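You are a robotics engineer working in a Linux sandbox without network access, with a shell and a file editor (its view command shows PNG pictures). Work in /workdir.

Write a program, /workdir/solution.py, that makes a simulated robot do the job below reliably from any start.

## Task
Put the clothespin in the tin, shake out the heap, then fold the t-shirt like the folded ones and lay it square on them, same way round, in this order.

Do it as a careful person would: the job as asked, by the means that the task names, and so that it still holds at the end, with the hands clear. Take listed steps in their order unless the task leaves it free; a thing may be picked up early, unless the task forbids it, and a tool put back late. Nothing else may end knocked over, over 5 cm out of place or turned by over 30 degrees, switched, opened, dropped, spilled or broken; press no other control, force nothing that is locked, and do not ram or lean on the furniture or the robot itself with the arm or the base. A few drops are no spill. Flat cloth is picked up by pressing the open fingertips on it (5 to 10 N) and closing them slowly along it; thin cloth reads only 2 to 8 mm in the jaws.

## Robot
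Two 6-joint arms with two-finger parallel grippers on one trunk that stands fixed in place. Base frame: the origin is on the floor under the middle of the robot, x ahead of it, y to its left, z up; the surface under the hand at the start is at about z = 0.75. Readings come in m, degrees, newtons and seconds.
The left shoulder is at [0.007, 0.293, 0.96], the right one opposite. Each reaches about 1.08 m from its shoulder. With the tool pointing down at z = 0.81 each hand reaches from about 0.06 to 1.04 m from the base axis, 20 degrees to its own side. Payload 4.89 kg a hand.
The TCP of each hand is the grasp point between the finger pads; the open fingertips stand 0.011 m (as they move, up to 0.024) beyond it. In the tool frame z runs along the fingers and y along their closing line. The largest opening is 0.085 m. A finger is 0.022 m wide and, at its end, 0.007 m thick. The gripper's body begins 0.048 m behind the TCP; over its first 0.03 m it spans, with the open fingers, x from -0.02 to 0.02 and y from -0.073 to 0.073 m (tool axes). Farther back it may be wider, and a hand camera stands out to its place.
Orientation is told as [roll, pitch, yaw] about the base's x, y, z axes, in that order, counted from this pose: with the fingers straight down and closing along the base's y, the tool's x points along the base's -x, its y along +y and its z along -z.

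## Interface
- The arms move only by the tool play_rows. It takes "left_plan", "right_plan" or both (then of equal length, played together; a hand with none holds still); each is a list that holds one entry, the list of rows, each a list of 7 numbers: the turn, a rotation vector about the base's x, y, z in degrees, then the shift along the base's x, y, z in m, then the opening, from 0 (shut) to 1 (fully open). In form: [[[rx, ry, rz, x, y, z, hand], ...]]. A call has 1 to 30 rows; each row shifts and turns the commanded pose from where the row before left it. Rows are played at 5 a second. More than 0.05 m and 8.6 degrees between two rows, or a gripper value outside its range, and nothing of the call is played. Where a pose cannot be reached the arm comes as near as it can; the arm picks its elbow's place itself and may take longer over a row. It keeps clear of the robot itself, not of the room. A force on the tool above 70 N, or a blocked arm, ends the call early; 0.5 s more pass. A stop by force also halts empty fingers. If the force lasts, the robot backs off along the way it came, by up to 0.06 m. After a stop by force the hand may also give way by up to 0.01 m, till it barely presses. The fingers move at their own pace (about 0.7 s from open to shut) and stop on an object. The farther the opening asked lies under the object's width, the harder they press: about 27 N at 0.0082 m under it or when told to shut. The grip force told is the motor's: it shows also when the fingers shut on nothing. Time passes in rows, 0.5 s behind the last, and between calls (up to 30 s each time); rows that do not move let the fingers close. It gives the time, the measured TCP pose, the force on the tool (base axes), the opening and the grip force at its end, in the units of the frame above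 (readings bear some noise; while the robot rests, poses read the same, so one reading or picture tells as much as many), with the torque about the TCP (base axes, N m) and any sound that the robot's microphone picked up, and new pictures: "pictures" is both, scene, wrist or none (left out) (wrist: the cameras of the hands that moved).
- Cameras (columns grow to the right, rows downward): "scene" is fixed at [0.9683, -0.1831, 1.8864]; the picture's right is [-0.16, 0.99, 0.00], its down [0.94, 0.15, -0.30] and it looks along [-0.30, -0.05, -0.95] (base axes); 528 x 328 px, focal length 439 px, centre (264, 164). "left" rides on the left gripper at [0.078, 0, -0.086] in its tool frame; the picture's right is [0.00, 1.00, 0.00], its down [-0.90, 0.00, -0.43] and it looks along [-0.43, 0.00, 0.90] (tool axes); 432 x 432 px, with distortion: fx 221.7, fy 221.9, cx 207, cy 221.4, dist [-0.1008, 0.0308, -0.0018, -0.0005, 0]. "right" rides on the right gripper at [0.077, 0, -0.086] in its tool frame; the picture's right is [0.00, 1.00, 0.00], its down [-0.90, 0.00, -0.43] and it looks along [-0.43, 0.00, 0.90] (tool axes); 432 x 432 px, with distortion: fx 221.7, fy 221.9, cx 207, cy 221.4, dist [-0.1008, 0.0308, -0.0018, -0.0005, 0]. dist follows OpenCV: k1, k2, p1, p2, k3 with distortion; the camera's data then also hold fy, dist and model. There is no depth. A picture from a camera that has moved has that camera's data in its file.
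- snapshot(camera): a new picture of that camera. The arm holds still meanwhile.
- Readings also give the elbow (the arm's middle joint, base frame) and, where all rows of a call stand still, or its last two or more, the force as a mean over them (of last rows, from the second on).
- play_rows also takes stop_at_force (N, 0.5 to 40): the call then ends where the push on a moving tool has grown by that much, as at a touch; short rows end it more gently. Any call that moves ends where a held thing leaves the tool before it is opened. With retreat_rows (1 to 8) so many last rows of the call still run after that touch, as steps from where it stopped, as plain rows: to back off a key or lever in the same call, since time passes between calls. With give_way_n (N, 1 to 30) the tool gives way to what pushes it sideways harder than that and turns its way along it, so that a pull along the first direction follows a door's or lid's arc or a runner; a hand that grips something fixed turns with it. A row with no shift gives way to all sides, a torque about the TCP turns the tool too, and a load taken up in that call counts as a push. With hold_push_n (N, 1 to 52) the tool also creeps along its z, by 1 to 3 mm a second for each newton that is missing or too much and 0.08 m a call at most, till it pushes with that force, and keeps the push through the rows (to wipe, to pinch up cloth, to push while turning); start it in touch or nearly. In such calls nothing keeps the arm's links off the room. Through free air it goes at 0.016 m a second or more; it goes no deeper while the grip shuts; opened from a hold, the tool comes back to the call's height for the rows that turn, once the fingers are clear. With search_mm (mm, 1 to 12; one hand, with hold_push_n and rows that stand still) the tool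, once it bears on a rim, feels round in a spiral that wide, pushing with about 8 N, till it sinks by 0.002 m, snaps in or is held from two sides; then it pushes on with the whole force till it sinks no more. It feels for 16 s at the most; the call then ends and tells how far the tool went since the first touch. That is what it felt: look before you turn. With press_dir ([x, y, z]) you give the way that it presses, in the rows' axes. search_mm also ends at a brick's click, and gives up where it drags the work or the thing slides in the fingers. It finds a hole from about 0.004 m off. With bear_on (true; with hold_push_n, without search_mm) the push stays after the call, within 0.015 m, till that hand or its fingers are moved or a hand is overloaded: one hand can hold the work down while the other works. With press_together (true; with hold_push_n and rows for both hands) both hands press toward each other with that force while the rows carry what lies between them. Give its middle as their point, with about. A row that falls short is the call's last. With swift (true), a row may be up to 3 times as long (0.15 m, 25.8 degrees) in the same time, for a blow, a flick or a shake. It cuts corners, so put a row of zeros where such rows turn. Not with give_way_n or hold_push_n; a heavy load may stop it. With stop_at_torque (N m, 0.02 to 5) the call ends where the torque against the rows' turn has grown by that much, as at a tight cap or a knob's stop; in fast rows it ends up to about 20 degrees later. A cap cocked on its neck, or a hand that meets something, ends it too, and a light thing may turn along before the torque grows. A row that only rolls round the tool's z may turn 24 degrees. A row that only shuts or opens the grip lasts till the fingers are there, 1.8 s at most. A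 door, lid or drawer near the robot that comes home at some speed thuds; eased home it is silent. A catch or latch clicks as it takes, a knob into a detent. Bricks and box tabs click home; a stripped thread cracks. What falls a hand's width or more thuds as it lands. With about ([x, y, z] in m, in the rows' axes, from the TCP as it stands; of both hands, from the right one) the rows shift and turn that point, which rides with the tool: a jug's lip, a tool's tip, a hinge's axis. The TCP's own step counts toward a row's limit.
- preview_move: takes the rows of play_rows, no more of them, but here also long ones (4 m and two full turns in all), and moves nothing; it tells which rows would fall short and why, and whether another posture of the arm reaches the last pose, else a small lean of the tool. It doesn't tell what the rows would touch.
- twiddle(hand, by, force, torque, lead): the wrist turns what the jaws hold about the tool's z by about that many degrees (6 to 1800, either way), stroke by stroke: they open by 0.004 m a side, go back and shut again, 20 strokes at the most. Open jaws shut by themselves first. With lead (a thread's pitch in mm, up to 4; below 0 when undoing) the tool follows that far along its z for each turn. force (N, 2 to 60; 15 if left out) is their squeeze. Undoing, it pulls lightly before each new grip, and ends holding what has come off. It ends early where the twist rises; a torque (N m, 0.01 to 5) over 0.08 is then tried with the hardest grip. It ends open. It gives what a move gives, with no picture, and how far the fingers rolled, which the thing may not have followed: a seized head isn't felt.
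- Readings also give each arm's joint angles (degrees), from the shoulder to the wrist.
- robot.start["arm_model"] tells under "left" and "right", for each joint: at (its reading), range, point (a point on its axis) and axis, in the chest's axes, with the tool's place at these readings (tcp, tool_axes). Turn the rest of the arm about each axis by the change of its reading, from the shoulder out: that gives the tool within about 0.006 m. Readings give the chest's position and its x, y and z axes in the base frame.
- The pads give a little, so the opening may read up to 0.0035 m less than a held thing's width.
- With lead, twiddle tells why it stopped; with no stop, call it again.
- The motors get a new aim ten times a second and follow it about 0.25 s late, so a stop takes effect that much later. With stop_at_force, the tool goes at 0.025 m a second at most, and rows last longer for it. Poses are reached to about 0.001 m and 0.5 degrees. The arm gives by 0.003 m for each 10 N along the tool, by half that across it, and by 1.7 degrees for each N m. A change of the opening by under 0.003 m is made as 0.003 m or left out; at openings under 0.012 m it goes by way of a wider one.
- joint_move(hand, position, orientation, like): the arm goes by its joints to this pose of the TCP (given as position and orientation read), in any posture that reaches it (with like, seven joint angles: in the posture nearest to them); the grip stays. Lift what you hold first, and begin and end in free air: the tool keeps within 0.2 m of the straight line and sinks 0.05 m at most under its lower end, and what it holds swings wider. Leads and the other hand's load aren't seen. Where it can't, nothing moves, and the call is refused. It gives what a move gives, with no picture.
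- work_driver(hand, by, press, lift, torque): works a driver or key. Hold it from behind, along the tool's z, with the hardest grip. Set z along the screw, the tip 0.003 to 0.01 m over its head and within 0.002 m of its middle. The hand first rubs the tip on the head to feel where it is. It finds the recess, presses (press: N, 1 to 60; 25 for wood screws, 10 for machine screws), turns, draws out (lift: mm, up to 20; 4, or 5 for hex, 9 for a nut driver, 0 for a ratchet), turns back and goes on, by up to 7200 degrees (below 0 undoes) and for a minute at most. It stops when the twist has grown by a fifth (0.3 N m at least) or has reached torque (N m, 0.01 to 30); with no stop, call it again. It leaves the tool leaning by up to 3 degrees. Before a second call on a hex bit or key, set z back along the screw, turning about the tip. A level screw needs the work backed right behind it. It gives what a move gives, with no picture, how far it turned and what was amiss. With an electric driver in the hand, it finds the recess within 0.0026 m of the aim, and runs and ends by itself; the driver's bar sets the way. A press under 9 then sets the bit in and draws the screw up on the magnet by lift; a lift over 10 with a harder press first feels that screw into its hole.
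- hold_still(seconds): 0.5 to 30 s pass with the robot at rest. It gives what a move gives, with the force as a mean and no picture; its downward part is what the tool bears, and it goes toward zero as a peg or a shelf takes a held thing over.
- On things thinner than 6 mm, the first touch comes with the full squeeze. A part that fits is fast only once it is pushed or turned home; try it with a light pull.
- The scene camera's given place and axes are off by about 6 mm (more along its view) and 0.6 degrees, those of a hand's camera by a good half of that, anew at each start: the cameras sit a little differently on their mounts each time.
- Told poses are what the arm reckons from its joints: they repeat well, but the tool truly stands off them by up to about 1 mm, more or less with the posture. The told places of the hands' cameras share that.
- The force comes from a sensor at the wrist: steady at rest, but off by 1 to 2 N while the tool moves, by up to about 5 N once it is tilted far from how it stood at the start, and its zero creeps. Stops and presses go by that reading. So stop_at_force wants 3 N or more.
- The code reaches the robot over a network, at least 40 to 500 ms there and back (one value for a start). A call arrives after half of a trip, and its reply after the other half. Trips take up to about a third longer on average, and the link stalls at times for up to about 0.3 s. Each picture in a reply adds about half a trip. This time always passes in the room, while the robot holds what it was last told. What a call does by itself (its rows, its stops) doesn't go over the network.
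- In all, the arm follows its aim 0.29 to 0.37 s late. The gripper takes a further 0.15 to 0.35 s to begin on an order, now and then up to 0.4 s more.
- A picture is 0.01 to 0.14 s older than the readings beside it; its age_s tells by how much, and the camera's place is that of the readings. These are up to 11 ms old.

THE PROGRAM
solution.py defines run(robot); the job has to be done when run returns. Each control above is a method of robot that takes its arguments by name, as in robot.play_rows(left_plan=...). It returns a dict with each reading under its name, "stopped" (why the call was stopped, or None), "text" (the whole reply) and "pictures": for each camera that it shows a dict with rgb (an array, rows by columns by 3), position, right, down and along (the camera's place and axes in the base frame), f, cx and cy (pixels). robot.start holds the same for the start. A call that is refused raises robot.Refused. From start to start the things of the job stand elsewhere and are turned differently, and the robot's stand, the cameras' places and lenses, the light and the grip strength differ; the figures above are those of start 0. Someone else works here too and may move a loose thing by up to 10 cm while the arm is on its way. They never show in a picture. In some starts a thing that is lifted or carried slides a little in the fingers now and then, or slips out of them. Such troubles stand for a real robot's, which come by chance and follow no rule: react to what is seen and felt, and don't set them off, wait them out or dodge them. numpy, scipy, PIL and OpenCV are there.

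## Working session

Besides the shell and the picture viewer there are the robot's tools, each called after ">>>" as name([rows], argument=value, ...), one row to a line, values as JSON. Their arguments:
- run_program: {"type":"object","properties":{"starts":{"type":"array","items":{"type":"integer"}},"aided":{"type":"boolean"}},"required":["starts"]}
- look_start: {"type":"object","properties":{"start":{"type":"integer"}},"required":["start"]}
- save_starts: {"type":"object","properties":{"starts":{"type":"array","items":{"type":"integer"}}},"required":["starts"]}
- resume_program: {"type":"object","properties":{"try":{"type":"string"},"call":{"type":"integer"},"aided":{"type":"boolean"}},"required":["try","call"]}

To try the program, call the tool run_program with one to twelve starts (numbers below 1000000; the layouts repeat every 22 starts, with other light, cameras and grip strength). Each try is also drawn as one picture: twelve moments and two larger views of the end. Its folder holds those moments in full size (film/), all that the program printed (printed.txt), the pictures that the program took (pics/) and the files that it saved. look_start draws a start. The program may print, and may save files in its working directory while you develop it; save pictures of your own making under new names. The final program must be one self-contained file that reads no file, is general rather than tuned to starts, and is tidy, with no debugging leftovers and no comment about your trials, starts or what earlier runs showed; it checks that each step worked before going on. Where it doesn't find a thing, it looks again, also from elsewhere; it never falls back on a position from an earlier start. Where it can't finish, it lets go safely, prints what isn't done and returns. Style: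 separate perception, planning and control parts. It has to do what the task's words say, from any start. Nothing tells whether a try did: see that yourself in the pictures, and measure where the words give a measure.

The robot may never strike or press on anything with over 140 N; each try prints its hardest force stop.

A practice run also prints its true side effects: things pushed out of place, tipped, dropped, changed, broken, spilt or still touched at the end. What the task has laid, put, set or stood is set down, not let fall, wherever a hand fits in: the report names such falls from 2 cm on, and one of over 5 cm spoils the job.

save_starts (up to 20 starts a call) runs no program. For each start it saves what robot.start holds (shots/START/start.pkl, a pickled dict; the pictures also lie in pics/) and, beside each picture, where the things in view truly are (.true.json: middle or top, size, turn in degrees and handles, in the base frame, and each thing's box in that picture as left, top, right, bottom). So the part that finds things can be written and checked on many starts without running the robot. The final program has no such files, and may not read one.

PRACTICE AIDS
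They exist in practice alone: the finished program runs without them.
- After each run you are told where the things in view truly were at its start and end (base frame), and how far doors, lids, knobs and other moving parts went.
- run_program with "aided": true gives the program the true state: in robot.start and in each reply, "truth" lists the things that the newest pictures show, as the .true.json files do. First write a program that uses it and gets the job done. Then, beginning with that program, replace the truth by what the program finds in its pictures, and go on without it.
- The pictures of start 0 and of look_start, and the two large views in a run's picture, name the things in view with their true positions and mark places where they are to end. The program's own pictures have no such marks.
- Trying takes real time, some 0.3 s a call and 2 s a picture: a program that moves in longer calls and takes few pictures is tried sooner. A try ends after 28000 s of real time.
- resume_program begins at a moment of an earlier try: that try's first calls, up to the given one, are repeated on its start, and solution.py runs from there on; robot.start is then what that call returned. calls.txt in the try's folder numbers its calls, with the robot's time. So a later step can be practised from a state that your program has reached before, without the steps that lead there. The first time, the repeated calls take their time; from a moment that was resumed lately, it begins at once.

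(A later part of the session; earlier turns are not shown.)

```bash
cd /workdir && sed -n 560,1120p work/sol.py
```

```text
def straight(start, end, count):
    return start + (end - start) * np.linspace(0, 1, count + 1)[1:, None]


def rest_pose(hand, clear_of=None):
    """A place to wait, out of the way of work at the given spot."""
    y = 0.4 if clear_of is None else np.clip(SIDE[hand] * clear_of[1] + 0.55, 0.3, 0.9)
    return pose((0.52, SIDE[hand] * y), 0.3)


def plan_leg(now, goals):
    """Routes up, across and down to the goals, or None if the arms would be in each other's way."""
    routes = {}
    for hand, end in goals.items():
        start = now[hand]
        near = distance(start[:2], end[:2]) < 0.04
        first, last = (start, end) if near else (raised(start), raised(end))
        routes[hand] = eased(hand, np.vstack([start, first, straight(first, last, 16), end]))
        if routes[hand] is None:
            return None
    room = clearances(*(Postures(hand, routes.get(hand, now[hand][None])) for hand in SIDE))
    if room.min() < min(0.01, room[0] - 0.004, room[-1] - 0.004):
        return None
    return {hand: route[1:] for hand, route in routes.items()}


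def plan_travel(now, goals):
    """Yields ways to the goals as lists of legs; a hand steps aside first where that is needed."""
    def stations(hand):
        aside = [rest_pose(hand, (0, SIDE[hand] * y)) for y in (-0.15, 0.25)]
        drawn = moved(raised(now[hand]), (0, 0.25 * SIDE[hand]))
        return [goals[hand], drawn, moved(drawn, up=0.15), *aside]

    queue = [(now, [])]
    for start, legs in queue:
        last = plan_leg(start, goals)
        if last:
            yield legs + [last]
        for hand in SIDE if len(legs) < 3 else ():
            if not legs or hand not in legs[-1]:
                for station in stations(hand):
                    leg = plan_leg(start, {hand: station})
                    if leg:
                        queue.append(({**start, hand: leg[hand][-1]}, legs + [leg]))


def thinned(start, routes):
    """The routes without the poses that a swift row can skip."""
    last, keep = dict(start), []
    count = len(next(iter(routes.values())))
    for index in range(count):
        ahead = [abs(route[min(index + 1, count - 1)] - last[hand])
                 for hand, route in routes.items()]
        needed = index in (0, count - 2, count - 1) or any(
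            np.linalg.norm(change[:3]) > 0.1 or np.linalg.norm(change[3:6]) > 20
            for change in ahead)
        if needed and any(abs(routes[hand][index] - last[hand]).max() > 1e-3 for hand in routes):
            keep.append(index)
            last = {hand: route[index] for hand, route in routes.items()}
    return {hand: route[keep or [-1]] for hand, route in routes.items()}


def plan_look(target, height):
    """A hand and a pose whose camera looks at the target from as nearly above as it reaches."""
    options = []
    for hand in SIDE:
        outward = toward(heading(target - arm_base(hand)))
        shifts = np.arange(-0.3, 0.45, 0.02)
        poses = np.array([pose(target - shift * outward, height, 0, outward * np.degrees(
            np.arctan2(shift, height)) - [7, 0]) for shift in shifts])
        poses[:, :3] += tool_frames(poses)[1].apply([0, 0, tip_lead(OPEN)] - CAMERA)
        cost = abs(shifts) + 0.1 * distance(target, arm_base(hand))
        options += [(c, hand, p) for c, p, fits in zip(cost, poses, Postures(hand, poses).fits)
                    if fits]
    return min(options, key=lambda option: option[0])[1:] if options else None


def strain(hand, spots):
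    """How awkward the spots are for a hand: too far, or too near a shoulder or the trunk."""
    own, other = distance(spots, arm_base(hand)), distance(spots, arm_base(OTHER[hand]))
    excesses = ((own - 0.9) / 0.1, (0.36 - own) / 0.06, (0.3 - other) / 0.06,
                (0.26 - spots[..., 0]) / 0.05)
    return sum(np.maximum(excess, 0) ** 3 for excess in excesses)


def pair_strain(axes, first, second):
    """The strain on two hands that work at the first and the second spots (s, v) together."""
    return np.minimum(*(np.max([strain(hand, axes.at(*spot)) for spot in first], 0)
                        + np.max([strain(OTHER[hand], axes.at(*spot)) for spot in second], 0)
                        for hand in SIDE))


def cheapest(floorplan, costs):
    """Yields the (cost, site) of a {angle: cost at each spot} table, the cheapest first."""
    angles, costs = list(costs), np.array(list(costs.values()))
    while np.isfinite(costs.min()):
        turn, *spot = np.unravel_index(costs.argmin(), costs.shape)
        site = Axes(floorplan.xy[tuple(spot)], angles[turn])
        yield costs.min(), site
        costs[turn][distance(floorplan.xy, site.origin) < 0.015] = np.inf


# A spread, in (s, v) from the hem: the left half of the shirt's outline, the spots at which
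# fingers come down beside that half, and weighted pairs of spots that both hands work at.
Spread = namedtuple("Spread", "outline fingers pairs")


def choose_sites(floorplan, spread, ahead=0):
    """Where to lay the hem: on free table, with room for the fingers, and easy to reach."""
    def cost(angle):
        sites = Axes(floorplan.xy, angle)
        outline = spread.outline + [(s, -v) for s, v in reversed(spread.outline)]
        rooms = [floorplan.room(sites.at(s, side * v)) for s, v in spread.fingers for side in (1, -1)]
        return (floorplan.overlap(outline, angle) / 0.0005 + ((angle - ahead) / 20) ** 2
                + sum((np.maximum(0.025 - room, 0) / 0.01) ** 2 for room in rooms)
                + sum(weight * pair_strain(sites, *pair) for weight, *pair in spread.pairs))

    return cheapest(floorplan, {angle: cost(angle) for angle in range(ahead - 40, ahead + 41, 5)})


# A grip: the inner finger stands at the point, which lies `depth` inside the cloth's edge; the
# outer one starts beyond the edge, in the way of the heading, or turned from it by one of turns.
Grip = namedtuple("Grip", "point heading depth turns thickness", defaults=((0,), 0.0))
# A route: where the fingertips take the pinched cloth. Its yaws are headings of the grip, and
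# `keeps` tells for each pose how much of the grip's turn is added to them. The lean that the
# hand has at the pinch falls off by the share `fade` from pose to pose.
Route = namedtuple("Route", "poses keeps fade", defaults=(1 / 6,))
Move = namedtuple("Move", "grip hover touch shut carry leave")

PINCH_LEANS = (0, 10, -10, 20, -20, 28, -28, 35, -35, 42, -42, 48, -48)


def waiting_pose(hand, move):
    """Where a hand waits while the other one makes the move."""
    return rest_pose(hand, max([move.hover, *move.carry], key=lambda p: SIDE[hand] * p[1]))


def leaving(end, angle, grip):
    """The fingers open while they draw on at the angle, so that the pinch falls flat."""
    return [moved(end, s * toward(angle), up, grip.depth + 0.003) for s, up in
            ((0.003, 0.002), (0.006, 0.003), (0.01, 0.004), (0.03, 0.035), (0.03, 0.1))]


def way_back(move, index):
    """From this pose of the carry, the cloth is laid back where it was taken from."""
    end = moved(move.shut, 0.015 * toward(move.grip.heading), 0.008)
    return [*move.carry[:index][::-1], end, *leaving(end, move.grip.heading, move.grip)]


def pinch_options(hand, grip, route):
    """The ways in which a hand can pinch at the grip and follow the route, with their costs."""
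    choices = sorted(((turn / 25) ** 2 + (lean / 25) ** 2 + 2 * (1 - slant), turn, lean, flip, slant)
                     for turn in grip.turns for lean in PINCH_LEANS for flip in (90, -90)
                     for slant in ((1, 0) if route.poses[:, LEAN].any() else (1,)))
    gap = grip.depth + 0.016
    for cost, turn, lean, flip, slant in choices:
        outward = grip.heading + turn
        height = grip.thickness + 0.011 * abs(np.sin(np.radians(lean)))
        shut = unwound(hand, pose(grip.point, height, outward + flip,
                                  lean * toward(outward + 90), 0))
        touch = moved(shut, toward(outward) * gap / 2, gap=gap)
        if not Postures(hand, np.array([touch, shut])).fits.all():
            continue
        carry = route.poses.copy()
        carry[:, YAW] += shut[YAW] - outward + turn * route.keeps
        carry[:, LEAN] *= slant
        shares = np.maximum(1 - route.fade * np.arange(1, len(carry) + 1), 0)
        carry[:, LEAN] += np.outer(shares, shut[LEAN])
        leave = leaving(carry[-1], heading(carry[-1] - carry[-2]), grip)
        poses = eased(hand, [moved(touch, up=0.08), touch, shut, *carry, *leave])
        if poses is not None:
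            move = Move(grip, poses[0], touch, shut, poses[3:-len(leave)], poses[-len(leave):])
            cost += (distance(move.carry[:, LEAN], carry[:, LEAN]).max() / 50) ** 2
            yield cost, move, Postures(hand, poses)


def plan_pinches(tasks, orders=None, count=8, room=0.005):
    """Shares out one or two (grip, route) tasks; yields (cost, {hand: move}), the best first."""
    def shared(order):
        bias = sum(0.3 * distance(task[0].point, arm_base(h)) for h, task in zip(order, tasks))
        options = [list(itertools.islice(pinch_options(hand, *task), 30))
                   for hand, task in zip(order, tasks)]
        for choice in sorted(itertools.product(*options), key=lambda c: sum(o[0] for o in c)):
            costs, moves, postures = zip(*choice)
            if len(moves) == 1 or clearances(*postures).min() > room:
                yield bias + sum(costs), dict(zip(order, moves))

    orders = orders or itertools.permutations(SIDE, len(tasks))
    return itertools.islice(heapq.merge(*map(shared, orders), key=lambda plan: plan[0]), count)


def fold_route(grip, crease, landing):
    """An arc that takes the grip over to its mirror image; the crease's s points to the grip.

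    The arc's top is flat and low, so that the sleeves cannot swing out under the cloth.
    """
    radius, along = crease.local(grip.point)
    shares = np.linspace(0, 1, 7)[1:]
    poses = [pose(crease.at(radius * np.cos(np.pi * t), along),
                  0.004 + (landing - 0.004) * t + min(0.75 * radius * np.sin(np.pi * t), 0.068),
                  grip.heading, 30 * t * toward(crease.angle), 0) for t in shares]
    return Route(np.array(poses), 1 - 2 * shares)


def lay_route(grip, site, v, outward, profile, slack=0.0):
    """Up from the grip, then along the site through the profile's (s, height, lean)."""
    yaw = grip.heading + wrap(outward - grip.heading)
    poses = [pose(site.at(s, v), height, yaw, lean * toward(site.angle), 0)
             for s, height, lean in profile]
    poses[0][:2] = site.at(profile[0][0], v - np.sign(v) * slack / 2)
    lift = pose(grip.point, 0.06, grip.heading, gap=0)
    rise = straight(lift, poses[0], 4)[:3]
    rise[:, 2] += (poses[0][2] - lift[2]) * np.array([0.2, 0.25, 0.2])
    return Route(np.vstack([lift, rise, poses]), np.r_[1, 0.75, 0.5, 0.25, np.zeros(len(poses))])


HANG = 4    # the pose of a lay route at which the cloth hangs free

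# The shirt is laid out twice. Hung from the sleeves and drawn forward, it shows its hem;
# hung from the hem and drawn back, it lies flat.
SLEEVE_SPAN = 0.38
SLEEVE_PROFILE = [(0.0, 0.43, 0), (-0.1, 0.33, 0), (-0.09, 0.26, 0), (0.07, 0.07, 0),
                  (0.22, 0.02, 0)]
HALF_OPEN = Spread([(-0.08, 0.17), (0.1, 0.17), (0.16, 0.238), (0.24, 0.238)], [(0.23, 0.235)],
                   [(1, [(-0.1, 0.2), (0.22, 0.2)], [(-0.1, -0.2), (0.22, -0.2)])])
FLAT = Spread([(-0.015, 0.09), (-0.005, 0.165), (0.23, 0.165), (0.29, 0.225), (0.34, 0.22),
               (0.42, 0.15), (0.455, 0.07)],
              [(0.02, 0.18), (0.28, 0.238), (0.33, 0.238), (0.445, 0.075)],
              [(1, [(0.03, 0.145), (0.4, 0.145)], [(0.03, -0.145), (0.4, -0.145)]),
               (0.3, [(0.03, 0.135)], [(0.31, 0.195), (0.31, -0.01)]),
               (0.3, [(0.03, -0.135)], [(0.31, -0.195), (0.31, 0.01)]),
               (2, [(0.39, 0.07), (-0.025, 0.07)], [(0.39, -0.07), (-0.025, -0.07)])])


def hem_profile(far):
    return [(0.3, 0.46, 0), (far, 0.42, 0), (0.33, 0.31, 0), (0.19, 0.17, 5), (0.1, 0.075, 15),
            (0.03, 0.014, 25)]


def clear_of_things(grip, floorplan):
    """The grip with the turns that keep its outer finger off things, moved inward if need be."""
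    for inward in np.arange(0, 0.03, 0.005):
        point = grip.point - inward * toward(grip.heading)
        fingers = [[Axes(point, grip.heading + turn).at(grip.depth + 0.022, v)
                    for v in (-0.011, 0, 0.011)] for turn in grip.turns]
        clear = floorplan.room(fingers).min(1) > 0.009
        if clear.any():
            return grip._replace(point=point, turns=np.array(grip.turns)[clear][:7])
    return grip._replace(point=point)


def corner_grip(points, corner, floorplan):
    outward, depth = corner_heading(points, corner), 0.036
    return clear_of_things(Grip(corner - depth * toward(outward), outward, depth,
                                (0, 15, -15, 30, -30, 45, -45, 60, -60), 0.002), floorplan)


def plan_hang_by_ends(points, ends, floorplan):
    """Two ends of the cloth go up, and it is drawn out on the free part of the table."""
    grips = [corner_grip(points, end, floorplan) for end in sorted(ends, key=lambda end: -end[1])]
    slack = max(0.02, SLEEVE_SPAN - 0.04 - distance(grips[0].point, grips[1].point))
    for (_, site), count in zip(choose_sites(floorplan, HALF_OPEN), (16, 8, 4, 4, 2, 2, 2, 2)):
        tasks = [(grip, lay_route(grip, site, side * SLEEVE_SPAN / 2, site.angle + side * 90,
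                                  SLEEVE_PROFILE, slack)) for grip, side in zip(grips, (1, -1))]
        yield from plan_pinches(tasks, [("left", "right")], count)


def plan_tug(points, floorplan):
    """One hand pulls an end toward the free table, so that the other hand can get at it."""
    goal = next(choose_sites(floorplan, HALF_OPEN))[1].at(0.05)
    for end in sorted(far_ends(points), key=lambda end: distance(end, goal)):
        grip = corner_grip(points, end, floorplan)
        way = toward(heading(goal - grip.point))
        poses = [pose(grip.point + s * way, 0.02, grip.heading, gap=0) for s in (0.02, 0.14, 0.27)]
        for hand in sorted(SIDE, key=lambda hand: strain(hand, grip.point)):
            yield from plan_pinches([(grip, Route(np.array(poses), np.ones(3)))], [(hand,)], 4)


def plan_take_off(points, pile, top, floorplan):
    """One hand lifts the shirt off the pile by a corner and draws it out on the free table."""
    goal = next(choose_sites(floorplan, HALF_OPEN))[1].at(0.08)
    way = toward(heading(goal - pile.centre))
    for turn in (45, -45, 0, 135, -135, 90, -90, 180):
        grip = corner_grip(points, outermost(points, pile.angle + turn), floorplan)
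        beyond = pile.beyond(grip.point)
        if not -0.005 < beyond < 0.06:
            grip = grip._replace(thickness=0.004 + top * (beyond < 0))
            stations = ((grip.point, 0.12), (grip.point, 0.42), (goal - 0.05 * way, 0.42),
                        (goal - 0.05 * way, 0.3), (goal + 0.12 * way, 0.03))
            poses = [pose(spot, height, grip.heading, gap=0) for spot, height in stations]
            yield from plan_pinches([(grip, Route(np.array(poses), np.ones(5)))], count=3)


def flat_sites(floorplan, ahead):
    """Sites at which both hands can do the cross fold, best those where they fold the sides too."""
    def suits(site):
        strip = Box(site.at(0.215), site.angle, 0.43, 0.175)
        return any(plan_cross_fold(strip.points(), strip, 0.235, floorplan, 0.015))

    def hands(site, side):
        outline = np.array([site.at(s, side * v) for s, v in FLAT.outline])
        return len(next(plan_side_fold(outline, site, side, 0.08, floorplan), (0, {}))[1])

    waiting = []
    for rank, (cost, site) in zip(range(200), choose_sites(floorplan, FLAT, ahead)):
        cost += 0.1 * rank
        while waiting and waiting[0][0] <= cost:
            yield heapq.heappop(waiting)[2]
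        if suits(site):
            heapq.heappush(waiting, (cost + 3 * (4 - hands(site, 1) - hands(site, -1)), rank, site))
    yield from (site for *_, site in sorted(waiting))


def plan_hang_by_hem(hem, corners, face_up, floorplan):
    """The hem goes up by its corners, and the shirt is laid flat on its face."""
    grips = [Grip(corner + Axes(np.zeros(2), hem.angle).at(0.03, -side * 0.016), hem.angle + 180,
                  0.03, tuple(-side * turn for turn in (0, 15, 30, 45)))
             for corner, side in zip(corners, (1, -1))]
    grips = [clear_of_things(grip, floorplan) for grip in grips]
    half = distance(grips[0].point, grips[1].point) / 2
    sides = (-1, 1) if face_up else (1, -1)
    for ahead in (0, 180):
        order = [("left" if side * toward(ahead)[0] > 0 else "right") for side in sides]
        for site in itertools.islice(flat_sites(floorplan, ahead), 8):
            for far in (0.47, 0.44, 0.41, 0.38):
                outward = site.angle + (0 if face_up else 180)
                tasks = [(grip, lay_route(grip, site, side * half, outward, hem_profile(far), 0.02))
                         for grip, side in zip(grips, sides)]
                yield from plan_pinches(tasks, [order], 3)


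def plan_side_fold(points, body, side, half_width, floorplan):
    """What lies beyond the half width on this side of the body's axes is turned in."""
    crease = Axes(body.at(0, side * half_width), body.angle + side * 90)
    flap = points[crease.local(points)[0] > 0.012]
    corner, cuff = (outermost(flap, crease.angle + side * turn) for turn in (60, -15))
    inward, up = -toward(crease.angle), toward(body.angle)
    grips = [Grip(corner + 0.027 * inward + 0.022 * up, crease.angle, 0.027,
                  tuple(side * turn for turn in (0, 15, 30, 45, -15))),
             Grip(cuff + 0.029 * inward, crease.angle, 0.029, (0, 15, -15, 30, -30))]
    if distance(corner, cuff) < 0.1 or crease.local(corner)[0] < 0.04:
        grips = grips[1:]
    grips = [clear_of_things(grip, floorplan) for grip in grips]
    tasks = [(grip, fold_route(grip, crease, 0.016)) for grip in grips]
    if len(tasks) > 1:
        yield from plan_pinches(tasks)
    yield from plan_pinches(tasks[:1])


def plan_cross_fold(points, strip, length, floorplan, room=0.0):
    """The shoulders go over onto the hem, so that the chest lies on top at this length."""
    crease = Axes(strip.axes.at(strip.length / 2 - length - 0.008), strip.angle)
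    s, v = strip.axes.local(points)
    edges = edges_across(s, v, [strip.length / 2 - 0.045])[::-1, 0]

    def task(side, edge):
        across = side * (min(side * edge, strip.width / 2) - 0.022)
        top = s[abs(v - across) < 0.006].max()
        grip = Grip(strip.axes.at(top - 0.028, across), strip.angle, 0.028,
                    tuple(side * turn for turn in (0, 15, 30, 45, 60)), 0.002)
        grip = clear_of_things(grip, floorplan)
        return grip, fold_route(grip, crease, 0.022)

    return plan_pinches(list(map(task, (1, -1), edges)), count=12, room=room)


def plan_twist(packet, goal):
    """A hand and the poses in which its open fingertips turn the packet round to the goal."""
    turn = 1.04 * wrap(goal.angle - packet.angle)
    options = []
    for hand, flip, by in itertools.product(SIDE, (90, -90), (turn, turn - np.sign(turn) * 374)):
        start = unwound(hand, pose(packet.centre, 0, packet.angle + flip, gap=0.08))
        end = pose(goal.centre, 0, start[YAW] + by, gap=0.08)
        poses = np.vstack([start, straight(start, end, 6)])
        poses[1:, :2] = np.vstack([straight(start, end, 4), end, end])[:, :2]
        postures = Postures(hand, poses)
        if postures.fits.all() and (abs(np.diff(postures.roll)) < 180).all():
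            cost = (abs(by) / 90 + abs(postures.roll).max() / 200
                    + 2 * distance(goal.centre, arm_base(hand)))
            options.append((cost, hand, poses))
    if not options:
        raise Trouble("no hand can turn the folded shirt")
    return min(options, key=lambda option: option[0])[1:]


# The packet is peeled up by its fold and brushed down on the pile: (s, height, lean) of the grips.
PEEL_PROFILE = [(0.0, 0.04, 5), (0.02, 0.1, 8), (0.07, 0.18, 8), (0.1, 0.27, 8)]
STACK_PROFILE = [(0.19, 0.228, 8), (0.19, 0.2, 8), (0.12, 0.15, 8), (0.045, 0.07, 10),
                 (0, 0.02, 25)]


def plan_stacking(packet, level, pile, top, room=0.0):
    """The hands lift the packet by the corners of its fold and lay it on the pile, collar first."""
    depth = 0.035
    source = Axes(packet.axes.at(depth - packet.length / 2), packet.angle)
    target = Axes(pile.axes.at(depth - 0.007 - packet.length / 2),
                  packet.angle + wrap(pile.angle - packet.angle))

    def task(side):
        v = side * (packet.width / 2 - 0.025)
        grip = Grip(source.at(0, v), source.angle + 180, depth,
                    (0, -20 * side), level + 0.004)
        up, down = ([pose(axes.at(s, v), base + height, axes.angle + 180,
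                          lean * toward(axes.angle), 0) for s, height, lean in profile]
                    for axes, base, profile in ((source, level, PEEL_PROFILE),
                                                (target, top, STACK_PROFILE)))
        poses = np.vstack([up, straight(up[-1], down[0], 3), down[1:]])
        return grip, Route(poses, np.ones(len(poses)), 0)

    return plan_pinches([task(1), task(-1)], [("left", "right")], 12, room)


def choose_stacking(floorplan, packet, pile, top, room):
    """Where the packet and the pile should lie side by side, so that both hands reach them."""
    def suits(source, level, target, turns):
        return all(any(all(distance(move.carry[:, LEAN], 0).max() < 45 for move in moves.values())
                       for _, moves in plan_stacking(
                           source, level, target._replace(angle=target.angle + turn), top, room))
                   for turn in turns)

    side = np.sign(pile.axes.local(packet.centre)[1])
    ring = [0.14 * toward(angle) for angle in range(0, 360, 30)]
    cost = (floorplan.overlap(ring, 0) / 0.0005 + (distance(floorplan.xy, packet.centre) / 0.1) ** 2
            + 3 * pair_strain(Axes(floorplan.xy, pile.angle), [(-0.12, 0.07), (0, 0.07)],
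                              [(-0.12, -0.07), (0, -0.07)]))
    aside = side * pile.axes.local(floorplan.xy)[1]
    for shift, angle in itertools.product(np.arange(0, 0.45, 0.04), (pile.angle, 0)):
        drawn = pile._replace(centre=Axes(pile.centre, angle).at(0, side * shift))
        costs = {pile.angle: np.where(aside > max(shift + 0.24, 0.28), cost, np.inf)}
        turns = (6, -6) if shift else (0,)    # a pile that is pushed also turns a little
        sites = itertools.islice(cheapest(floorplan, costs), 12 * suits(drawn, top, drawn, turns))
        for _, site in sites:
            turned = packet._replace(centre=site.origin, angle=site.angle)
            if suits(turned, 0, drawn, turns):
                return turned, drawn
    raise Trouble("there is no place where both hands reach the shirt and the pile")


def plan_push(pile, goal):
    """A hand and the poses in which its open fingers push the pile's side till it is at the goal."""
    face = goal.angle + 90 * np.sign(goal.axes.local(2 * goal.centre - pile.centre)[1])
    way, flank = toward(face), pile.width / 2 + 0.01
    hands = sorted(SIDE, key=lambda hand: distance(pile.centre + goal.centre, 2 * arm_base(hand)))
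    for hand, lean, flip in itertools.product(hands, (25, 15), (0, 180)):
        start = unwound(hand, pose(pile.centre - (flank + 0.025) * way, 0.01, face + flip,
                                   lean * way))
        end = moved(start, goal.centre - pile.centre + 0.025 * way)
        poses = eased(hand, [moved(start, -0.02 * way, 0.1), start, *straight(start, end, 4),
                             moved(end, -0.025 * way), moved(end, -0.04 * way, 0.1)])
        if poses is not None:
            return hand, poses
    raise Trouble("no hand can push the pile")


def plan_peg(peg, tin):
    """A hand, its pose round the peg, and its pose with the peg lying along the tin."""
    options = []
    for hand, flip, lean in itertools.product(SIDE, (0, 180), (0, 10, -10, 20, -20, 30, -30)):
        yaw = unwound(hand, pose(peg.centre, 0, peg.angle + flip))[YAW]
        turn = wrap(tin.angle - yaw, 180)
        for twist in (turn, turn - np.sign(turn) * 180):
            take = pose(peg.centre, 0.003 + 0.011 * abs(np.sin(np.radians(lean))), yaw,
                        lean * toward(yaw), 0.044)
            put = pose(tin.centre, take[2] - TABLE + 0.006, yaw + twist,
                       lean * toward(yaw + twist), 0)
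            path = np.vstack([take, straight(moved(take, up=0.06), moved(put, up=0.06), 4), put])
            postures = Postures(hand, path)
            if postures.fits.all() and (abs(np.diff(postures.roll)) < 180).all():
                cost = abs(lean) / 10 + abs(twist) / 90 + distance(tin.centre, arm_base(hand))
                options.append((cost + abs(yaw) / 200, hand, take, put))
    if not options:
        raise Trouble("no hand reaches both the clothespin and the tin")
    return min(options, key=lambda option: option[0])[1:]


# ------------------------------------------------------------------------------------- control

GIVE = 0.00043    # how far a hand that presses on the table gives for each newton
FLAP = [(0.07, 0), (0.07, 0), (-0.07, 0), (-0.07, 0)] * 3 + [(0, 0)] * 5
BOUNCE = [(0, -0.09), (0, -0.09), (0, 0), (0, 0)] * 2


class Arms:
    """Plays routes on the robot and keeps track of where the hands were sent."""

    def __init__(self, robot):
        self.robot = robot
        self.reply = robot.start
        self.sent = {hand: self.measured(hand, self.opening(hand)) for hand in SIDE}
        self.barred = []    # poses to which a hand could not come down

    def opening(self, hand):
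        return min(self.reply[hand + "_opening"], OPEN)

    def force(self, hand):
        return np.array(self.reply[hand + "_force"])

    def measured(self, hand, gap):
        turn = Rotation.from_euler("xyz", self.reply[hand + "_orientation"], degrees=True)
        along = turn.apply([0, 0, -1])
        lean = toward(heading(along)) * np.degrees(np.arccos(np.clip(-along[2], -1, 1)))
        level = Rotation.from_rotvec([-lean[1], lean[0], 0], degrees=True) * turn
        tip = self.reply[hand + "_position"] + along * tip_lead(gap)
        return unwound(hand, np.r_[tip, heading(level.apply([1, 0, 0])), lean, gap])

    def view(self, hand):
        picture = self.robot.snapshot(camera=hand)["pictures"][hand]
        return View(picture, self.opening(hand))

    def rows(self, routes, step, turn):
        """Each hand's poses from where it was sent, cut into steps, and the rows between them."""
        paths = {hand: [self.sent[hand]] for hand in routes}
        for stage in zip(*routes.values()):
            changes = [abs(end - paths[hand][-1]) for hand, end in zip(routes, stage)]
            angle = max(np.linalg.norm(change[3:6]) for change in changes)
            shift = max(np.linalg.norm(change[:3]) + 0.2 * change[GAP] for change in changes)
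            count = max(1, int(np.ceil(max(angle / turn, (shift + 0.0004 * angle) / step))))
            for hand, end in zip(routes, stage):
                paths[hand].extend(straight(paths[hand][-1], end, count))
        rows = {}
        for hand, path in paths.items():
            path = np.array(path)
            tcp, turns = tool_frames(path)
            rows[hand] = np.c_[(turns[1:] * turns[:-1].inv()).as_rotvec(degrees=True),
                               np.diff(tcp, axis=0), np.clip(path[1:, GAP] / OPEN, 0, 1)]
        return paths, rows

    def previews_well(self, routes):
        """Whether the robot's own preview finds every pose of the routes in reach."""
        rows = self.rows(routes, 1.0, 150)[1]
        plans = {hand + "_plan": [hand_rows[:30].tolist()] for hand, hand_rows in rows.items()}
        return "fall short" not in self.robot.preview_move(**plans)["text"]

    def first_in_reach(self, plans):
        """The moves of the first plan that previews well, or None."""
        for _, moves in plans:
            if any(distance(move.touch[:3], bar[:3]) < 0.01 and distance(move.touch, bar) < 8
                   for move in moves.values() for bar in self.barred):
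                continue
            routes = {hand: [rest_pose(hand), move.hover, move.touch, move.shut, *move.carry,
                             *move.leave[-2:]] for hand, move in moves.items()}
            for hand, route in list(routes.items()):
                away = waiting_pose(OTHER[hand], moves[hand])
                routes.setdefault(OTHER[hand], [rest_pose(OTHER[hand])] + [away] * len(route[1:]))
            if self.previews_well(routes):
                return moves
        return None

    def follow(self, routes, step=0.045, turn=8.0, **options):
        """Takes the hands through their poses together; tells whether they got to the end."""
        paths, rows = self.rows(routes, step, turn)
        if step > 0.05:
            options["swift"] = True
        for first in range(0, max(map(len, rows.values())), 30):
            plans = {hand + "_plan": [r[first:first + 30].tolist()] for hand, r in rows.items()}
            self.reply = self.robot.play_rows(**plans, pictures="none", **options)
            arrived = not self.reply["stopped"]
            for hand, path in paths.items():
                aim = path[min(first + 30, len(path) - 1)]
```

```bash
cd /workdir && sed -n 1120,1640p work/sol.py
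```

```text
                aim = path[min(first + 30, len(path) - 1)]
                now = self.measured(hand, aim[GAP])
                arrived &= distance(now[:3], aim[:3]) < 0.015
                pressing = arrived and self.force(hand)[2] > 2.5
                self.sent[hand] = aim if pressing else now
            if not arrived:
                return False
        return True

    def progress(self, routes):
        """The index of the poses that the hands are nearest to."""
        return sum(distance(np.array(route)[:, :3], self.sent[hand][:3])
                   for hand, route in routes.items()).argmin()

    def draw(self, routes, step=0.045):
        """Follows the routes to their ends, even if something slips from the fingers on the way."""
        for _ in range(4):
            if self.follow(routes, step):
                return
            if "left the tool" not in (self.reply["stopped"] or ""):
                break
            index = self.progress(routes)
            routes = {hand: route[index:] for hand, route in routes.items()}
        raise Trouble("the hands were held up")

    def travel(self, goals):
        """Takes both empty hands through free air to their goals."""
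        for _ in range(3):
            for legs in itertools.islice(plan_travel(self.sent, goals), 12):
                now, routes = dict(self.sent), {hand: [] for hand in SIDE}
                for leg in legs:
                    leg = thinned(now, leg)
                    count = max(map(len, leg.values()))
                    for hand in SIDE:
                        routes[hand].extend(leg.get(hand, [now[hand]] * count))
                        now[hand] = routes[hand][-1]
                if self.previews_well(routes):
                    if self.follow(routes, 0.12, 22):
                        return
                    break
            else:
                self.go_home()
        raise Trouble("the hands cannot get there")

    def go_home(self):
        """Takes the arms by their joints to their rest poses, from wherever they are stuck."""
        self.follow({hand: [raised(self.sent[hand])] for hand in SIDE})
        for hand in sorted(SIDE, key=lambda hand: -SIDE[hand] * self.sent[hand][1]):
            self.reply = self.robot.joint_move(
                hand=hand, position=rest_pose(hand)[:3].tolist(), orientation=[0, 0, 0],
                like=list(self.robot.start[hand + "_joint angles"]))
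            self.sent[hand] = self.measured(hand, self.opening(hand))

    def approach(self, hand, goal):
        self.travel({hand: goal, OTHER[hand]: rest_pose(OTHER[hand], goal)})

    def look(self, target, height):
        plan = plan_look(target, height)
        if not plan:
            raise Trouble("no camera gets a view of the spot")
        hand, goal = plan
        self.travel({hand: goal, OTHER[hand]: rest_pose(OTHER[hand], target)})
        return self.view(hand)

    def feel_height(self, spot):
        """Touches down on the spot and gives its height over the table."""
        poses = np.array([pose(spot, height) for height in (0.11, 0)])
        hand = min(SIDE, key=lambda hand: (eased(hand, poses) is None,
                                           distance(spot, arm_base(hand))))
        above, below = nudged(hand, poses)
        self.approach(hand, above)
        self.follow({hand: [below]}, stop_at_force=4)
        height = self.measured(hand, OPEN)[2] - TABLE
        self.draw({hand: [above]})
        return height

    def slide(self, hand, poses):
        """Presses the open fingertips on the cloth and takes it along through the poses."""
        self.approach(hand, moved(poses[0], up=0.08))
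        self.draw({hand: [moved(poses[0], up=up) for up in (0.02, 0.008, 0.002)]})
        up = 0.002 + np.clip((self.force(hand)[2] - 10) * GIVE, -0.006, 0.015)
        self.draw({hand: moved(poses, up=up)})
        self.draw({hand: [moved(self.sent[hand], up=0.08)]})

    def push(self, hand, poses):
        """Comes down with care at the second pose, then goes through the others."""
        self.approach(hand, poses[0])
        if not self.follow({hand: poses[1:2]}, stop_at_force=6):
            raise Trouble("there is no room for the fingers beside the pile")
        self.draw({hand: poses[2:]}, 0.025)

    def holds(self, hand):
        return self.sent[hand][GAP] == 0 and self.opening(hand) > 0.0009

    def pinch(self, moves, least=0.0012):
        """Presses the open fingertips on the cloth, sweeps the outer one in; tells if they hold."""
        goals = {hand: move.hover for hand, move in moves.items()}
        for hand, move in moves.items():
            goals.setdefault(OTHER[hand], waiting_pose(OTHER[hand], move))
        self.travel(goals)
        if not all(shows_edge(self.view(hand), move.grip) for hand, move in moves.items()):
            return False
        empty = dict(moves)
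        for attempt in range(3):
            inward = {hand: -0.004 * attempt * toward(move.grip.heading)
                      for hand, move in empty.items()}
            if not self.follow({hand: [moved(move.touch, inward[hand], up)
                                       for up in (0.015, 0.005, 0)] for hand, move in empty.items()}):
                highest = max(empty, key=lambda hand: self.sent[hand][2] - empty[hand].touch[2])
                self.barred.append(empty[highest].touch)
                break
            routes = {}
            for hand, move in empty.items():
                up = np.clip((self.force(hand)[2] - 6.5 - 2 * attempt) * GIVE, -0.003, 0.01)
                routes[hand] = straight(moved(move.touch, inward[hand], up),
                                        moved(move.shut, inward[hand], up + 0.001), 3)
            self.draw(routes)
            empty = {hand: move for hand, move in empty.items()
                     if self.opening(hand) < (0.0012 if attempt else least)}
            if not empty:
                return True
            self.draw({hand: [moved(move.touch, inward[hand], up) for up in (0.008, 0.02)]
                       for hand, move in empty.items()})
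        self.let_go()
        return False

    def carry(self, routes, step=0.04):
        if not self.follow(routes, step) or not all(map(self.holds, routes)):
            raise Trouble("the load slipped or the hands were held up")

    def lay(self, moves, step, last_return):
        """Carries the pinched cloth and lets go of it; tells whether it went all the way.

        If it slips no later than at the pose of the last return, it is laid back instead.
        """
        routes = {hand: move.carry for hand, move in moves.items()}
        if not self.follow(routes, step):
            index = self.progress(routes)
            if index <= last_return and not all(map(self.holds, moves)):
                self.draw({hand: way_back(move, index) for hand, move in moves.items()}, step)
                return False
            self.draw({hand: route[index:] for hand, route in routes.items()}, step)
        self.draw({hand: move.leave for hand, move in moves.items()})
        return True

    def pull_taut(self):
        """Parts the hands till the cloth between them pulls, then eases off; gives the span."""
        way = toward(heading(self.sent["left"] - self.sent["right"]))
        more = (0.52 - distance(self.sent["left"][:2], self.sent["right"][:2])) / 2
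        self.follow({hand: [moved(self.sent[hand], SIDE[hand] * more * way)] for hand in SIDE},
                    stop_at_force=3)
        self.draw({hand: [moved(self.sent[hand], -SIDE[hand] * 0.01 * way)] for hand in SIDE})
        return distance(self.sent["left"][:2], self.sent["right"][:2])

    def shake(self, strokes):
        """Shakes the hanging cloth; the strokes are (forward, upward) from where the hands are."""
        way = toward(heading(self.sent["left"] - self.sent["right"]) - 90)
        self.follow({hand: nudged(hand, [moved(self.sent[hand], s * way, up) for s, up in strokes])
                     for hand in SIDE}, 0.145, 22)

    def let_go(self):
        """Sets down whatever the hands hold and lifts them clear."""
        full = list(filter(self.holds, SIDE))
        if full:
            self.follow({hand: [moved(self.sent[hand], up=TABLE + 0.015 - self.sent[hand][2])]
                         for hand in full}, stop_at_force=6)
        self.follow({hand: [moved(self.sent[hand], up=0.003, gap=0.04)] * 2
                     + [raised(self.sent[hand], 0.04)] for hand in SIDE})


# ----------------------------------------------------------------------------------------- job

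class Job:
    LOOKOUTS = [(0.6, 0.0), (0.6, -0.45), (0.6, 0.45), (0.4, -0.3), (0.4, 0.6), (0.85, -0.3),
                (0.85, 0.3), (0.7, -0.75), (0.7, 0.75), (0.4, 0.1)]

    def __init__(self, robot):
        self.arms = Arms(robot)
        self.views = [View(picture, self.arms.opening(camera) if camera in SIDE else None)
                      for camera, picture in robot.start["pictures"].items()]
        self.pile = self.pile_home = self.pile_top = self.floorplan = None
        self.shirt_at = self.collar = None
        self.hangs = []

    def locate(self, name, finder, height, near=None, colour=None):
        """Finds a thing and measures it from above; gives what was found and that view."""
        def middle(found):
            return found.centre if isinstance(found, Box) else found.mean(0)

        def sightings():
            if near is not None:
                yield near
            recent = self.views[:-7:-1]
            lookouts = ([self.look(np.array(spot), 0.55)] for spot in self.LOOKOUTS)
            for views in itertools.chain([recent], lookouts):
                for view in views:
                    found = finder(view, view.middle(), 0.7)
                    if found is not None:
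                        yield middle(found)
                for view in views if colour else ():
                    yield from (spot for spot in glimpses(view, *colour)
                                if all(distance(spot, other) > 0.1 for other in tried))

        tried = []
        for spot in sightings():
            tried.append(spot)
            for rise in (0, 0.1):
                if not plan_look(spot, height + rise):
                    break
                view = self.look(spot, height + rise)
                found = finder(view, spot, 0.42)
                if found is not None and (rise or distance(middle(found), spot) < 0.08):
                    return found, view
                spot = spot if found is None else middle(found)
        raise Trouble(name + " is nowhere to be seen")

    def look(self, spot, height):
        self.views.append(self.arms.look(spot, height))
        return self.views[-1]

    def see_peg(self, near=None):
        return self.locate("the clothespin", find_peg, 0.33, near)[0]

    def see_tin(self, near=None):
        return self.locate("the tin", find_tin, 0.33, near, (Chart.tin, 0.003))

    def see_pile(self, near=None):
        return self.locate("the pile", find_pile, 0.38, near, (Chart.pile, 0.012))[0]

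    def see_shirt(self, height=0.52, level=0.002):
        points, view = self.locate("the t-shirt", functools.partial(find_shirt, height=level),
                                   height, self.shirt_at, (Chart.shirt, 0.01))
        self.shirt_at = points.mean(0)
        return points, view

    def attempt(self, step, tries):
        """Repeats a step till it gives a result; after trouble the hands let go first."""
        reason = "it does not work out"
        for _ in range(tries):
            try:
                result = step()
                if result:
                    return result
            except (Trouble, ValueError, self.arms.robot.Refused) as trouble:
                print("trouble:", trouble)
                reason = trouble
                self.arms.let_go()
        raise Trouble(reason)

    def pick_peg(self, tin):
        """Grips the clothespin; gives the hand, its pose there and its pose in the tin."""
        arms, peg = self.arms, self.see_peg()
        for _ in range(4):
            hand, take, put = plan_peg(peg, tin)
            arms.approach(hand, moved(take, up=0.09, gap=OPEN))
            expected, peg = peg, find_peg(arms.view(hand), peg.centre, 0.2)
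            if peg is None:
                peg = self.see_peg(expected.centre)
            elif distance(peg.centre, expected.centre) < 0.015:
                break
        else:
            raise Trouble("the clothespin does not stay in its place")
        take[:2] = peg.centre
        if tin.beyond(peg.centre) < 0.04:    # the fingers open only below the tin's rim
            arms.follow({hand: [moved(take, up=up, gap=0) for up in (0.08, 0.055)]})
            arms.follow({hand: [moved(take, up=0.02, gap=0)]}, stop_at_force=3)
            arms.follow({hand: [moved(arms.sent[hand], up=0.002, gap=take[GAP])] * 3})
        else:
            arms.follow({hand: [moved(take, up=0.022)]})
        arms.follow({hand: [take]}, stop_at_force=6)
        higher = max(arms.sent[hand][2] - take[2], 0)
        take, put = moved(take, up=higher, gap=0), moved(put, up=higher)
        arms.follow({hand: [take]})
        if not 0.01 < arms.opening(hand) < 0.025:
            raise Trouble("the fingers missed the clothespin")
        return hand, take, put

    def put_peg_in_tin(self):
        """Carries the clothespin just over the tin's rim, so that it could not fall far."""
        arms = self.arms
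        tin, view = self.see_tin()
        if shows_peg_in(view, tin) and not shows_peg_on_rim(view, tin):
            return True
        hand, take, put = self.pick_peg(tin)
        lifted = moved(take, up=0.052)
        arms.carry({hand: [lifted, moved(put, up=0.046)]})
        if not shows_tin_at(arms.view(hand), tin):
            arms.carry({hand: nudged(hand, [moved(put, up=0.25)])})
            tin = find_tin(arms.view(hand), tin.centre, 0.25)
            if tin is None:
                arms.carry({hand: [lifted]})
                raise Trouble("the tin is no longer where it was")
            put[:2] = tin.centre
            put[YAW] += wrap(tin.angle - put[YAW], 180)
            arms.carry({hand: [moved(put, up=0.046)]})
        arms.follow({hand: [moved(put, up=-0.002)]}, stop_at_force=5)
        arms.follow({hand: [moved(arms.sent[hand], gap=0.032)]})
        arms.follow({hand: [moved(put, up=0.08, gap=0.032)]})
        tin, view = self.see_tin(tin.centre)
        return shows_peg_in(view, tin)

    def survey(self):
        """Measures the pile and maps the free table between it and the heap."""
        first = len(self.views)
        self.pile = self.see_pile()
        self.pile_top = self.arms.feel_height(self.pile.centre)
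        print("pile", self.pile, self.pile_top)
        self.see_shirt(0.45)
        between = self.shirt_at + np.outer((0.6, 0.3), self.pile.centre - self.shirt_at)
        for spot in (*between + (0.2, 0), between.mean(0)):
            self.look(spot, 0.5)
        self.floorplan = Floorplan(self.views[first:], between.mean(0))
        return True

    def hang_and_lay(self, moves, strokes):
        """Lifts the pinched cloth, shakes it out and draws it down on the table."""
        arms = self.arms
        arms.draw({hand: move.carry[:HANG + 1] for hand, move in moves.items()}, 0.04)
        left, right = (moves[hand].carry[-1, :2] for hand in SIDE)
        taut = 0
        if all(map(arms.holds, SIDE)):
            taut = arms.pull_taut() - distance(left, right)
        if all(map(arms.holds, SIDE)):
            arms.shake(strokes)

        def parted(hand, poses, wider):
            shift = np.multiply.outer(toward(heading(left - right)), SIDE[hand] * wider / 2)
            return nudged(hand, poses + np.pad(shift.T, ((0, 0), (0, 5))))

        lays = {hand: move.carry[HANG + 1:] for hand, move in moves.items()}
        wider = np.full(len(lays["left"]), taut if all(map(arms.holds, SIDE)) else -0.1)
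        wider[-1] = min(wider[-1], 0.03)
        self.shirt_at = np.mean([lay[[-3, -1], :2] for lay in lays.values()], (0, 1))
        arms.draw({hand: parted(hand, lay, wider) for hand, lay in lays.items()}, 0.048)
        arms.draw({hand: parted(hand, move.leave, wider[-1:]) for hand, move in moves.items()})

    def move_cloth(self, plans):
        """Makes the first of the moves that is in reach; tells whether the cloth came along."""
        moves = self.arms.first_in_reach(plans)
        if not moves:
            raise Trouble("the hands do not reach the cloth")
        return self.arms.pinch(moves) and self.arms.lay(moves, 0.035, 2)

    def open_out(self):
        """Gives the shirt's box and points if it lies flat on its face; else works toward that."""
        points, view = self.see_shirt(level=self.level() + 0.002)
        if (self.pile.beyond(points) < 0).mean() > 0.1:
            self.move_cloth(plan_take_off(points, self.pile, self.pile_top, self.floorplan))
            return None
        found = find_hem(points)
        print("area", area(points), "hem", found and found[0])
        if found and (self.hangs[-1:] != ["hem"] or area(points) > 0.112):
            hem, *corners = found
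            body = fit_box(points, hem.angle, (0.08, 0.52))
            face_up = area(points) > 0.112 and find_print(view, points) is not None
            again = self.hangs.count("hem")
            print("body", body, area(points) / body.length / body.width, face_up)
            if not face_up and lies_flat(points, body, max(0.99 - 0.01 * again, 0.95)):
                return body, points
            kind, strokes = "hem", FLAP + BOUNCE if again % 2 else BOUNCE
            plans = plan_hang_by_hem(hem, corners, face_up, self.floorplan)
        else:
            ends, again = far_ends(points), self.hangs.count("ends")
            if again >= 2:
                ends[again % 2] = third_end(points, ends)
            kind, strokes = "ends", FLAP
            plans = plan_hang_by_ends(points, ends, self.floorplan)
        moves = self.arms.first_in_reach(plans)
        if not moves:
            self.move_cloth(plan_tug(points, self.floorplan))
        elif self.arms.pinch(moves, 0.0018):
            self.hangs.append(kind)
            self.hang_and_lay(moves, strokes)
        return None

    def fold_side(self, body, points, side):
        """Turns in one side with its sleeve; gives the points that the shirt covers then."""
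        half_width = self.pile.width / 2 - 0.007
        for tolerance in (0.014, 0.014, 0.018, 0.022):
            self.move_cloth(plan_side_fold(points, body.axes, side, half_width, self.floorplan))
            points, _ = self.see_shirt(level=0.008)
            bulge = np.percentile(side * body.axes.local(points)[1], 99.7) - half_width
            print("bulge", bulge)
            if bulge < tolerance:
                return points
        raise Trouble("a side does not stay folded")

    def fold_across(self, body, points):
        for _ in range(3):
            strip = fit_box(points, body.angle)
            print("strip", strip, area(points) / strip.length / strip.width)
            if abs(strip.width + 0.01 - self.pile.width) > 0.032 or strip.length < body.length - 0.04:
                raise Trouble("the sides are not folded straight")
            plans = plan_cross_fold(points, strip, self.pile.length + 0.004, self.floorplan)
            if self.move_cloth(plans):
                self.shirt_at, self.collar = strip.axes.at(-0.12), strip.angle + 180
                return
            points, _ = self.see_shirt(level=0.008)
        raise Trouble("the fingers do not keep hold of the shoulders")

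    def fold(self):
        body, points = self.attempt(self.open_out, 8)
        self.hangs = []
        for side in (1, -1):
            points = self.fold_side(body, points, side)
        self.fold_across(body, points)

    def level(self):
        """The height of what the shirt lies on."""
        return self.pile_top if self.pile.beyond(self.shirt_at) < 0 else 0.0

    def see_packet(self):
        """The box of the folded shirt and its untidiness; it has to lie chest up, fit to lift."""
        points, view = self.see_shirt(0.4, self.level() + 0.018)
        chest = find_print(view, points)
        if chest is not None:
            packet = fit_packet(points, chest, self.collar)
            flaw = untidiness(points, packet, self.pile)
            print("packet", packet, area(points) / packet.length / packet.width,
                  np.percentile(packet.beyond(points), 99.9), flaw)
            if flaw < 1.7:
                return packet, flaw
        raise Trouble("the t-shirt is not folded neatly")

    def shift_pile(self, goal):
        """Pushes the pile to the goal, with the shirt if that lies on it, and finds it again."""
        self.pile_home = self.pile_home or self.pile
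        loaded, offset = self.level() > 0, self.pile.centre - self.shirt_at
        self.arms.push(*plan_push(self.pile, goal))
        if loaded:
            self.shirt_at = goal.centre
            self.see_shirt(0.4, self.pile_top + 0.018)
            self.pile = self.pile._replace(centre=self.shirt_at + offset)
        else:
            self.pile = self.see_pile(goal.centre)

    def restore_pile(self):
        """Pushes the pile back if it was drawn nearer; tells whether it is in its place."""
        def away():
            return self.pile_home and distance(self.pile.centre, self.pile_home.centre) > 0.028

        if away():
            self.shift_pile(self.pile_home)
        return not away()

    def line_up(self):
        """Turns the packet and draws the pile nearer till both hands can stack; gives the moves."""
        for room in (0.008, 0.008, 0.016, 0.024, 0.024):
            packet, _ = self.see_packet()
            pile = self.pile = self.see_pile(self.pile.centre)
            print("pile", pile)
            if abs(wrap(packet.angle - pile.angle)) < 15:
                moves = self.arms.first_in_reach(plan_stacking(packet, 0, pile, self.pile_top))
                if moves:
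                    return moves
            turned, drawn = choose_stacking(self.floorplan, packet, pile, self.pile_top, room)
            if misfit(packet, turned) > 0.015:
                self.shirt_at, self.collar = turned.centre, turned.angle
                self.arms.slide(*plan_twist(packet, turned))
            if misfit(pile, drawn) > 0.015:
                self.shift_pile(drawn)
        raise Trouble("the hands do not reach both the t-shirt and the pile")

    def transfer(self, moves):
        """Lifts the packet onto the pile; tells whether it got there."""
        arrived = self.arms.pinch(moves, 0.003) and self.arms.lay(moves, 0.03, len(PEEL_PROFILE) + 1)
        if arrived:
            self.shirt_at = self.pile.centre
        return arrived

    def stack(self):
        """Lays the packet on the pile, and lifts it again if it is neat but does not lie square."""
        if not self.level() and not self.transfer(self.line_up()):
            raise Trouble("the fingers do not keep hold of the folded t-shirt")
        for lifts_left in (2, 1, 0):
            packet, flaw = self.see_packet()
            print("misfit", misfit(packet, self.pile))
            if flaw > 1.05 or not self.level():
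                break
            if misfit(packet, self.pile) < (0.023 if lifts_left else 0.026):
                return True
            plans = plan_stacking(packet, self.pile_top, self.pile, self.pile_top)
            moves = lifts_left and self.arms.first_in_reach(plans)
            if moves:
                self.transfer(moves)
        raise Trouble("the t-shirt does not lie neatly on the pile")

    def fold_and_stack(self):
        self.restore_pile()
        self.fold()
        return self.attempt(self.stack, 3)

    def withdraw(self):
        self.arms.travel({hand: rest_pose(hand) for hand in SIDE})
        return True


def run(robot):
    job = Job(robot)

    def done(name, step, tries):
        try:
            return job.attempt(step, tries)
        except (Trouble, robot.Refused) as trouble:
            print(f"Not done: {name} ({trouble}).")
            return False

    shirt = "shaking out, folding and stacking the t-shirt"
    if not done("putting the clothespin in the tin", job.put_peg_in_tin, 6):
        print(f"Not done: {shirt}.")
    elif done(shirt, job.survey, 3):
        done(shirt, job.fold_and_stack, 3)
        done("pushing the pile back to its place", job.restore_pile, 3)
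    done("taking the hands clear", job.withdraw, 2)
```

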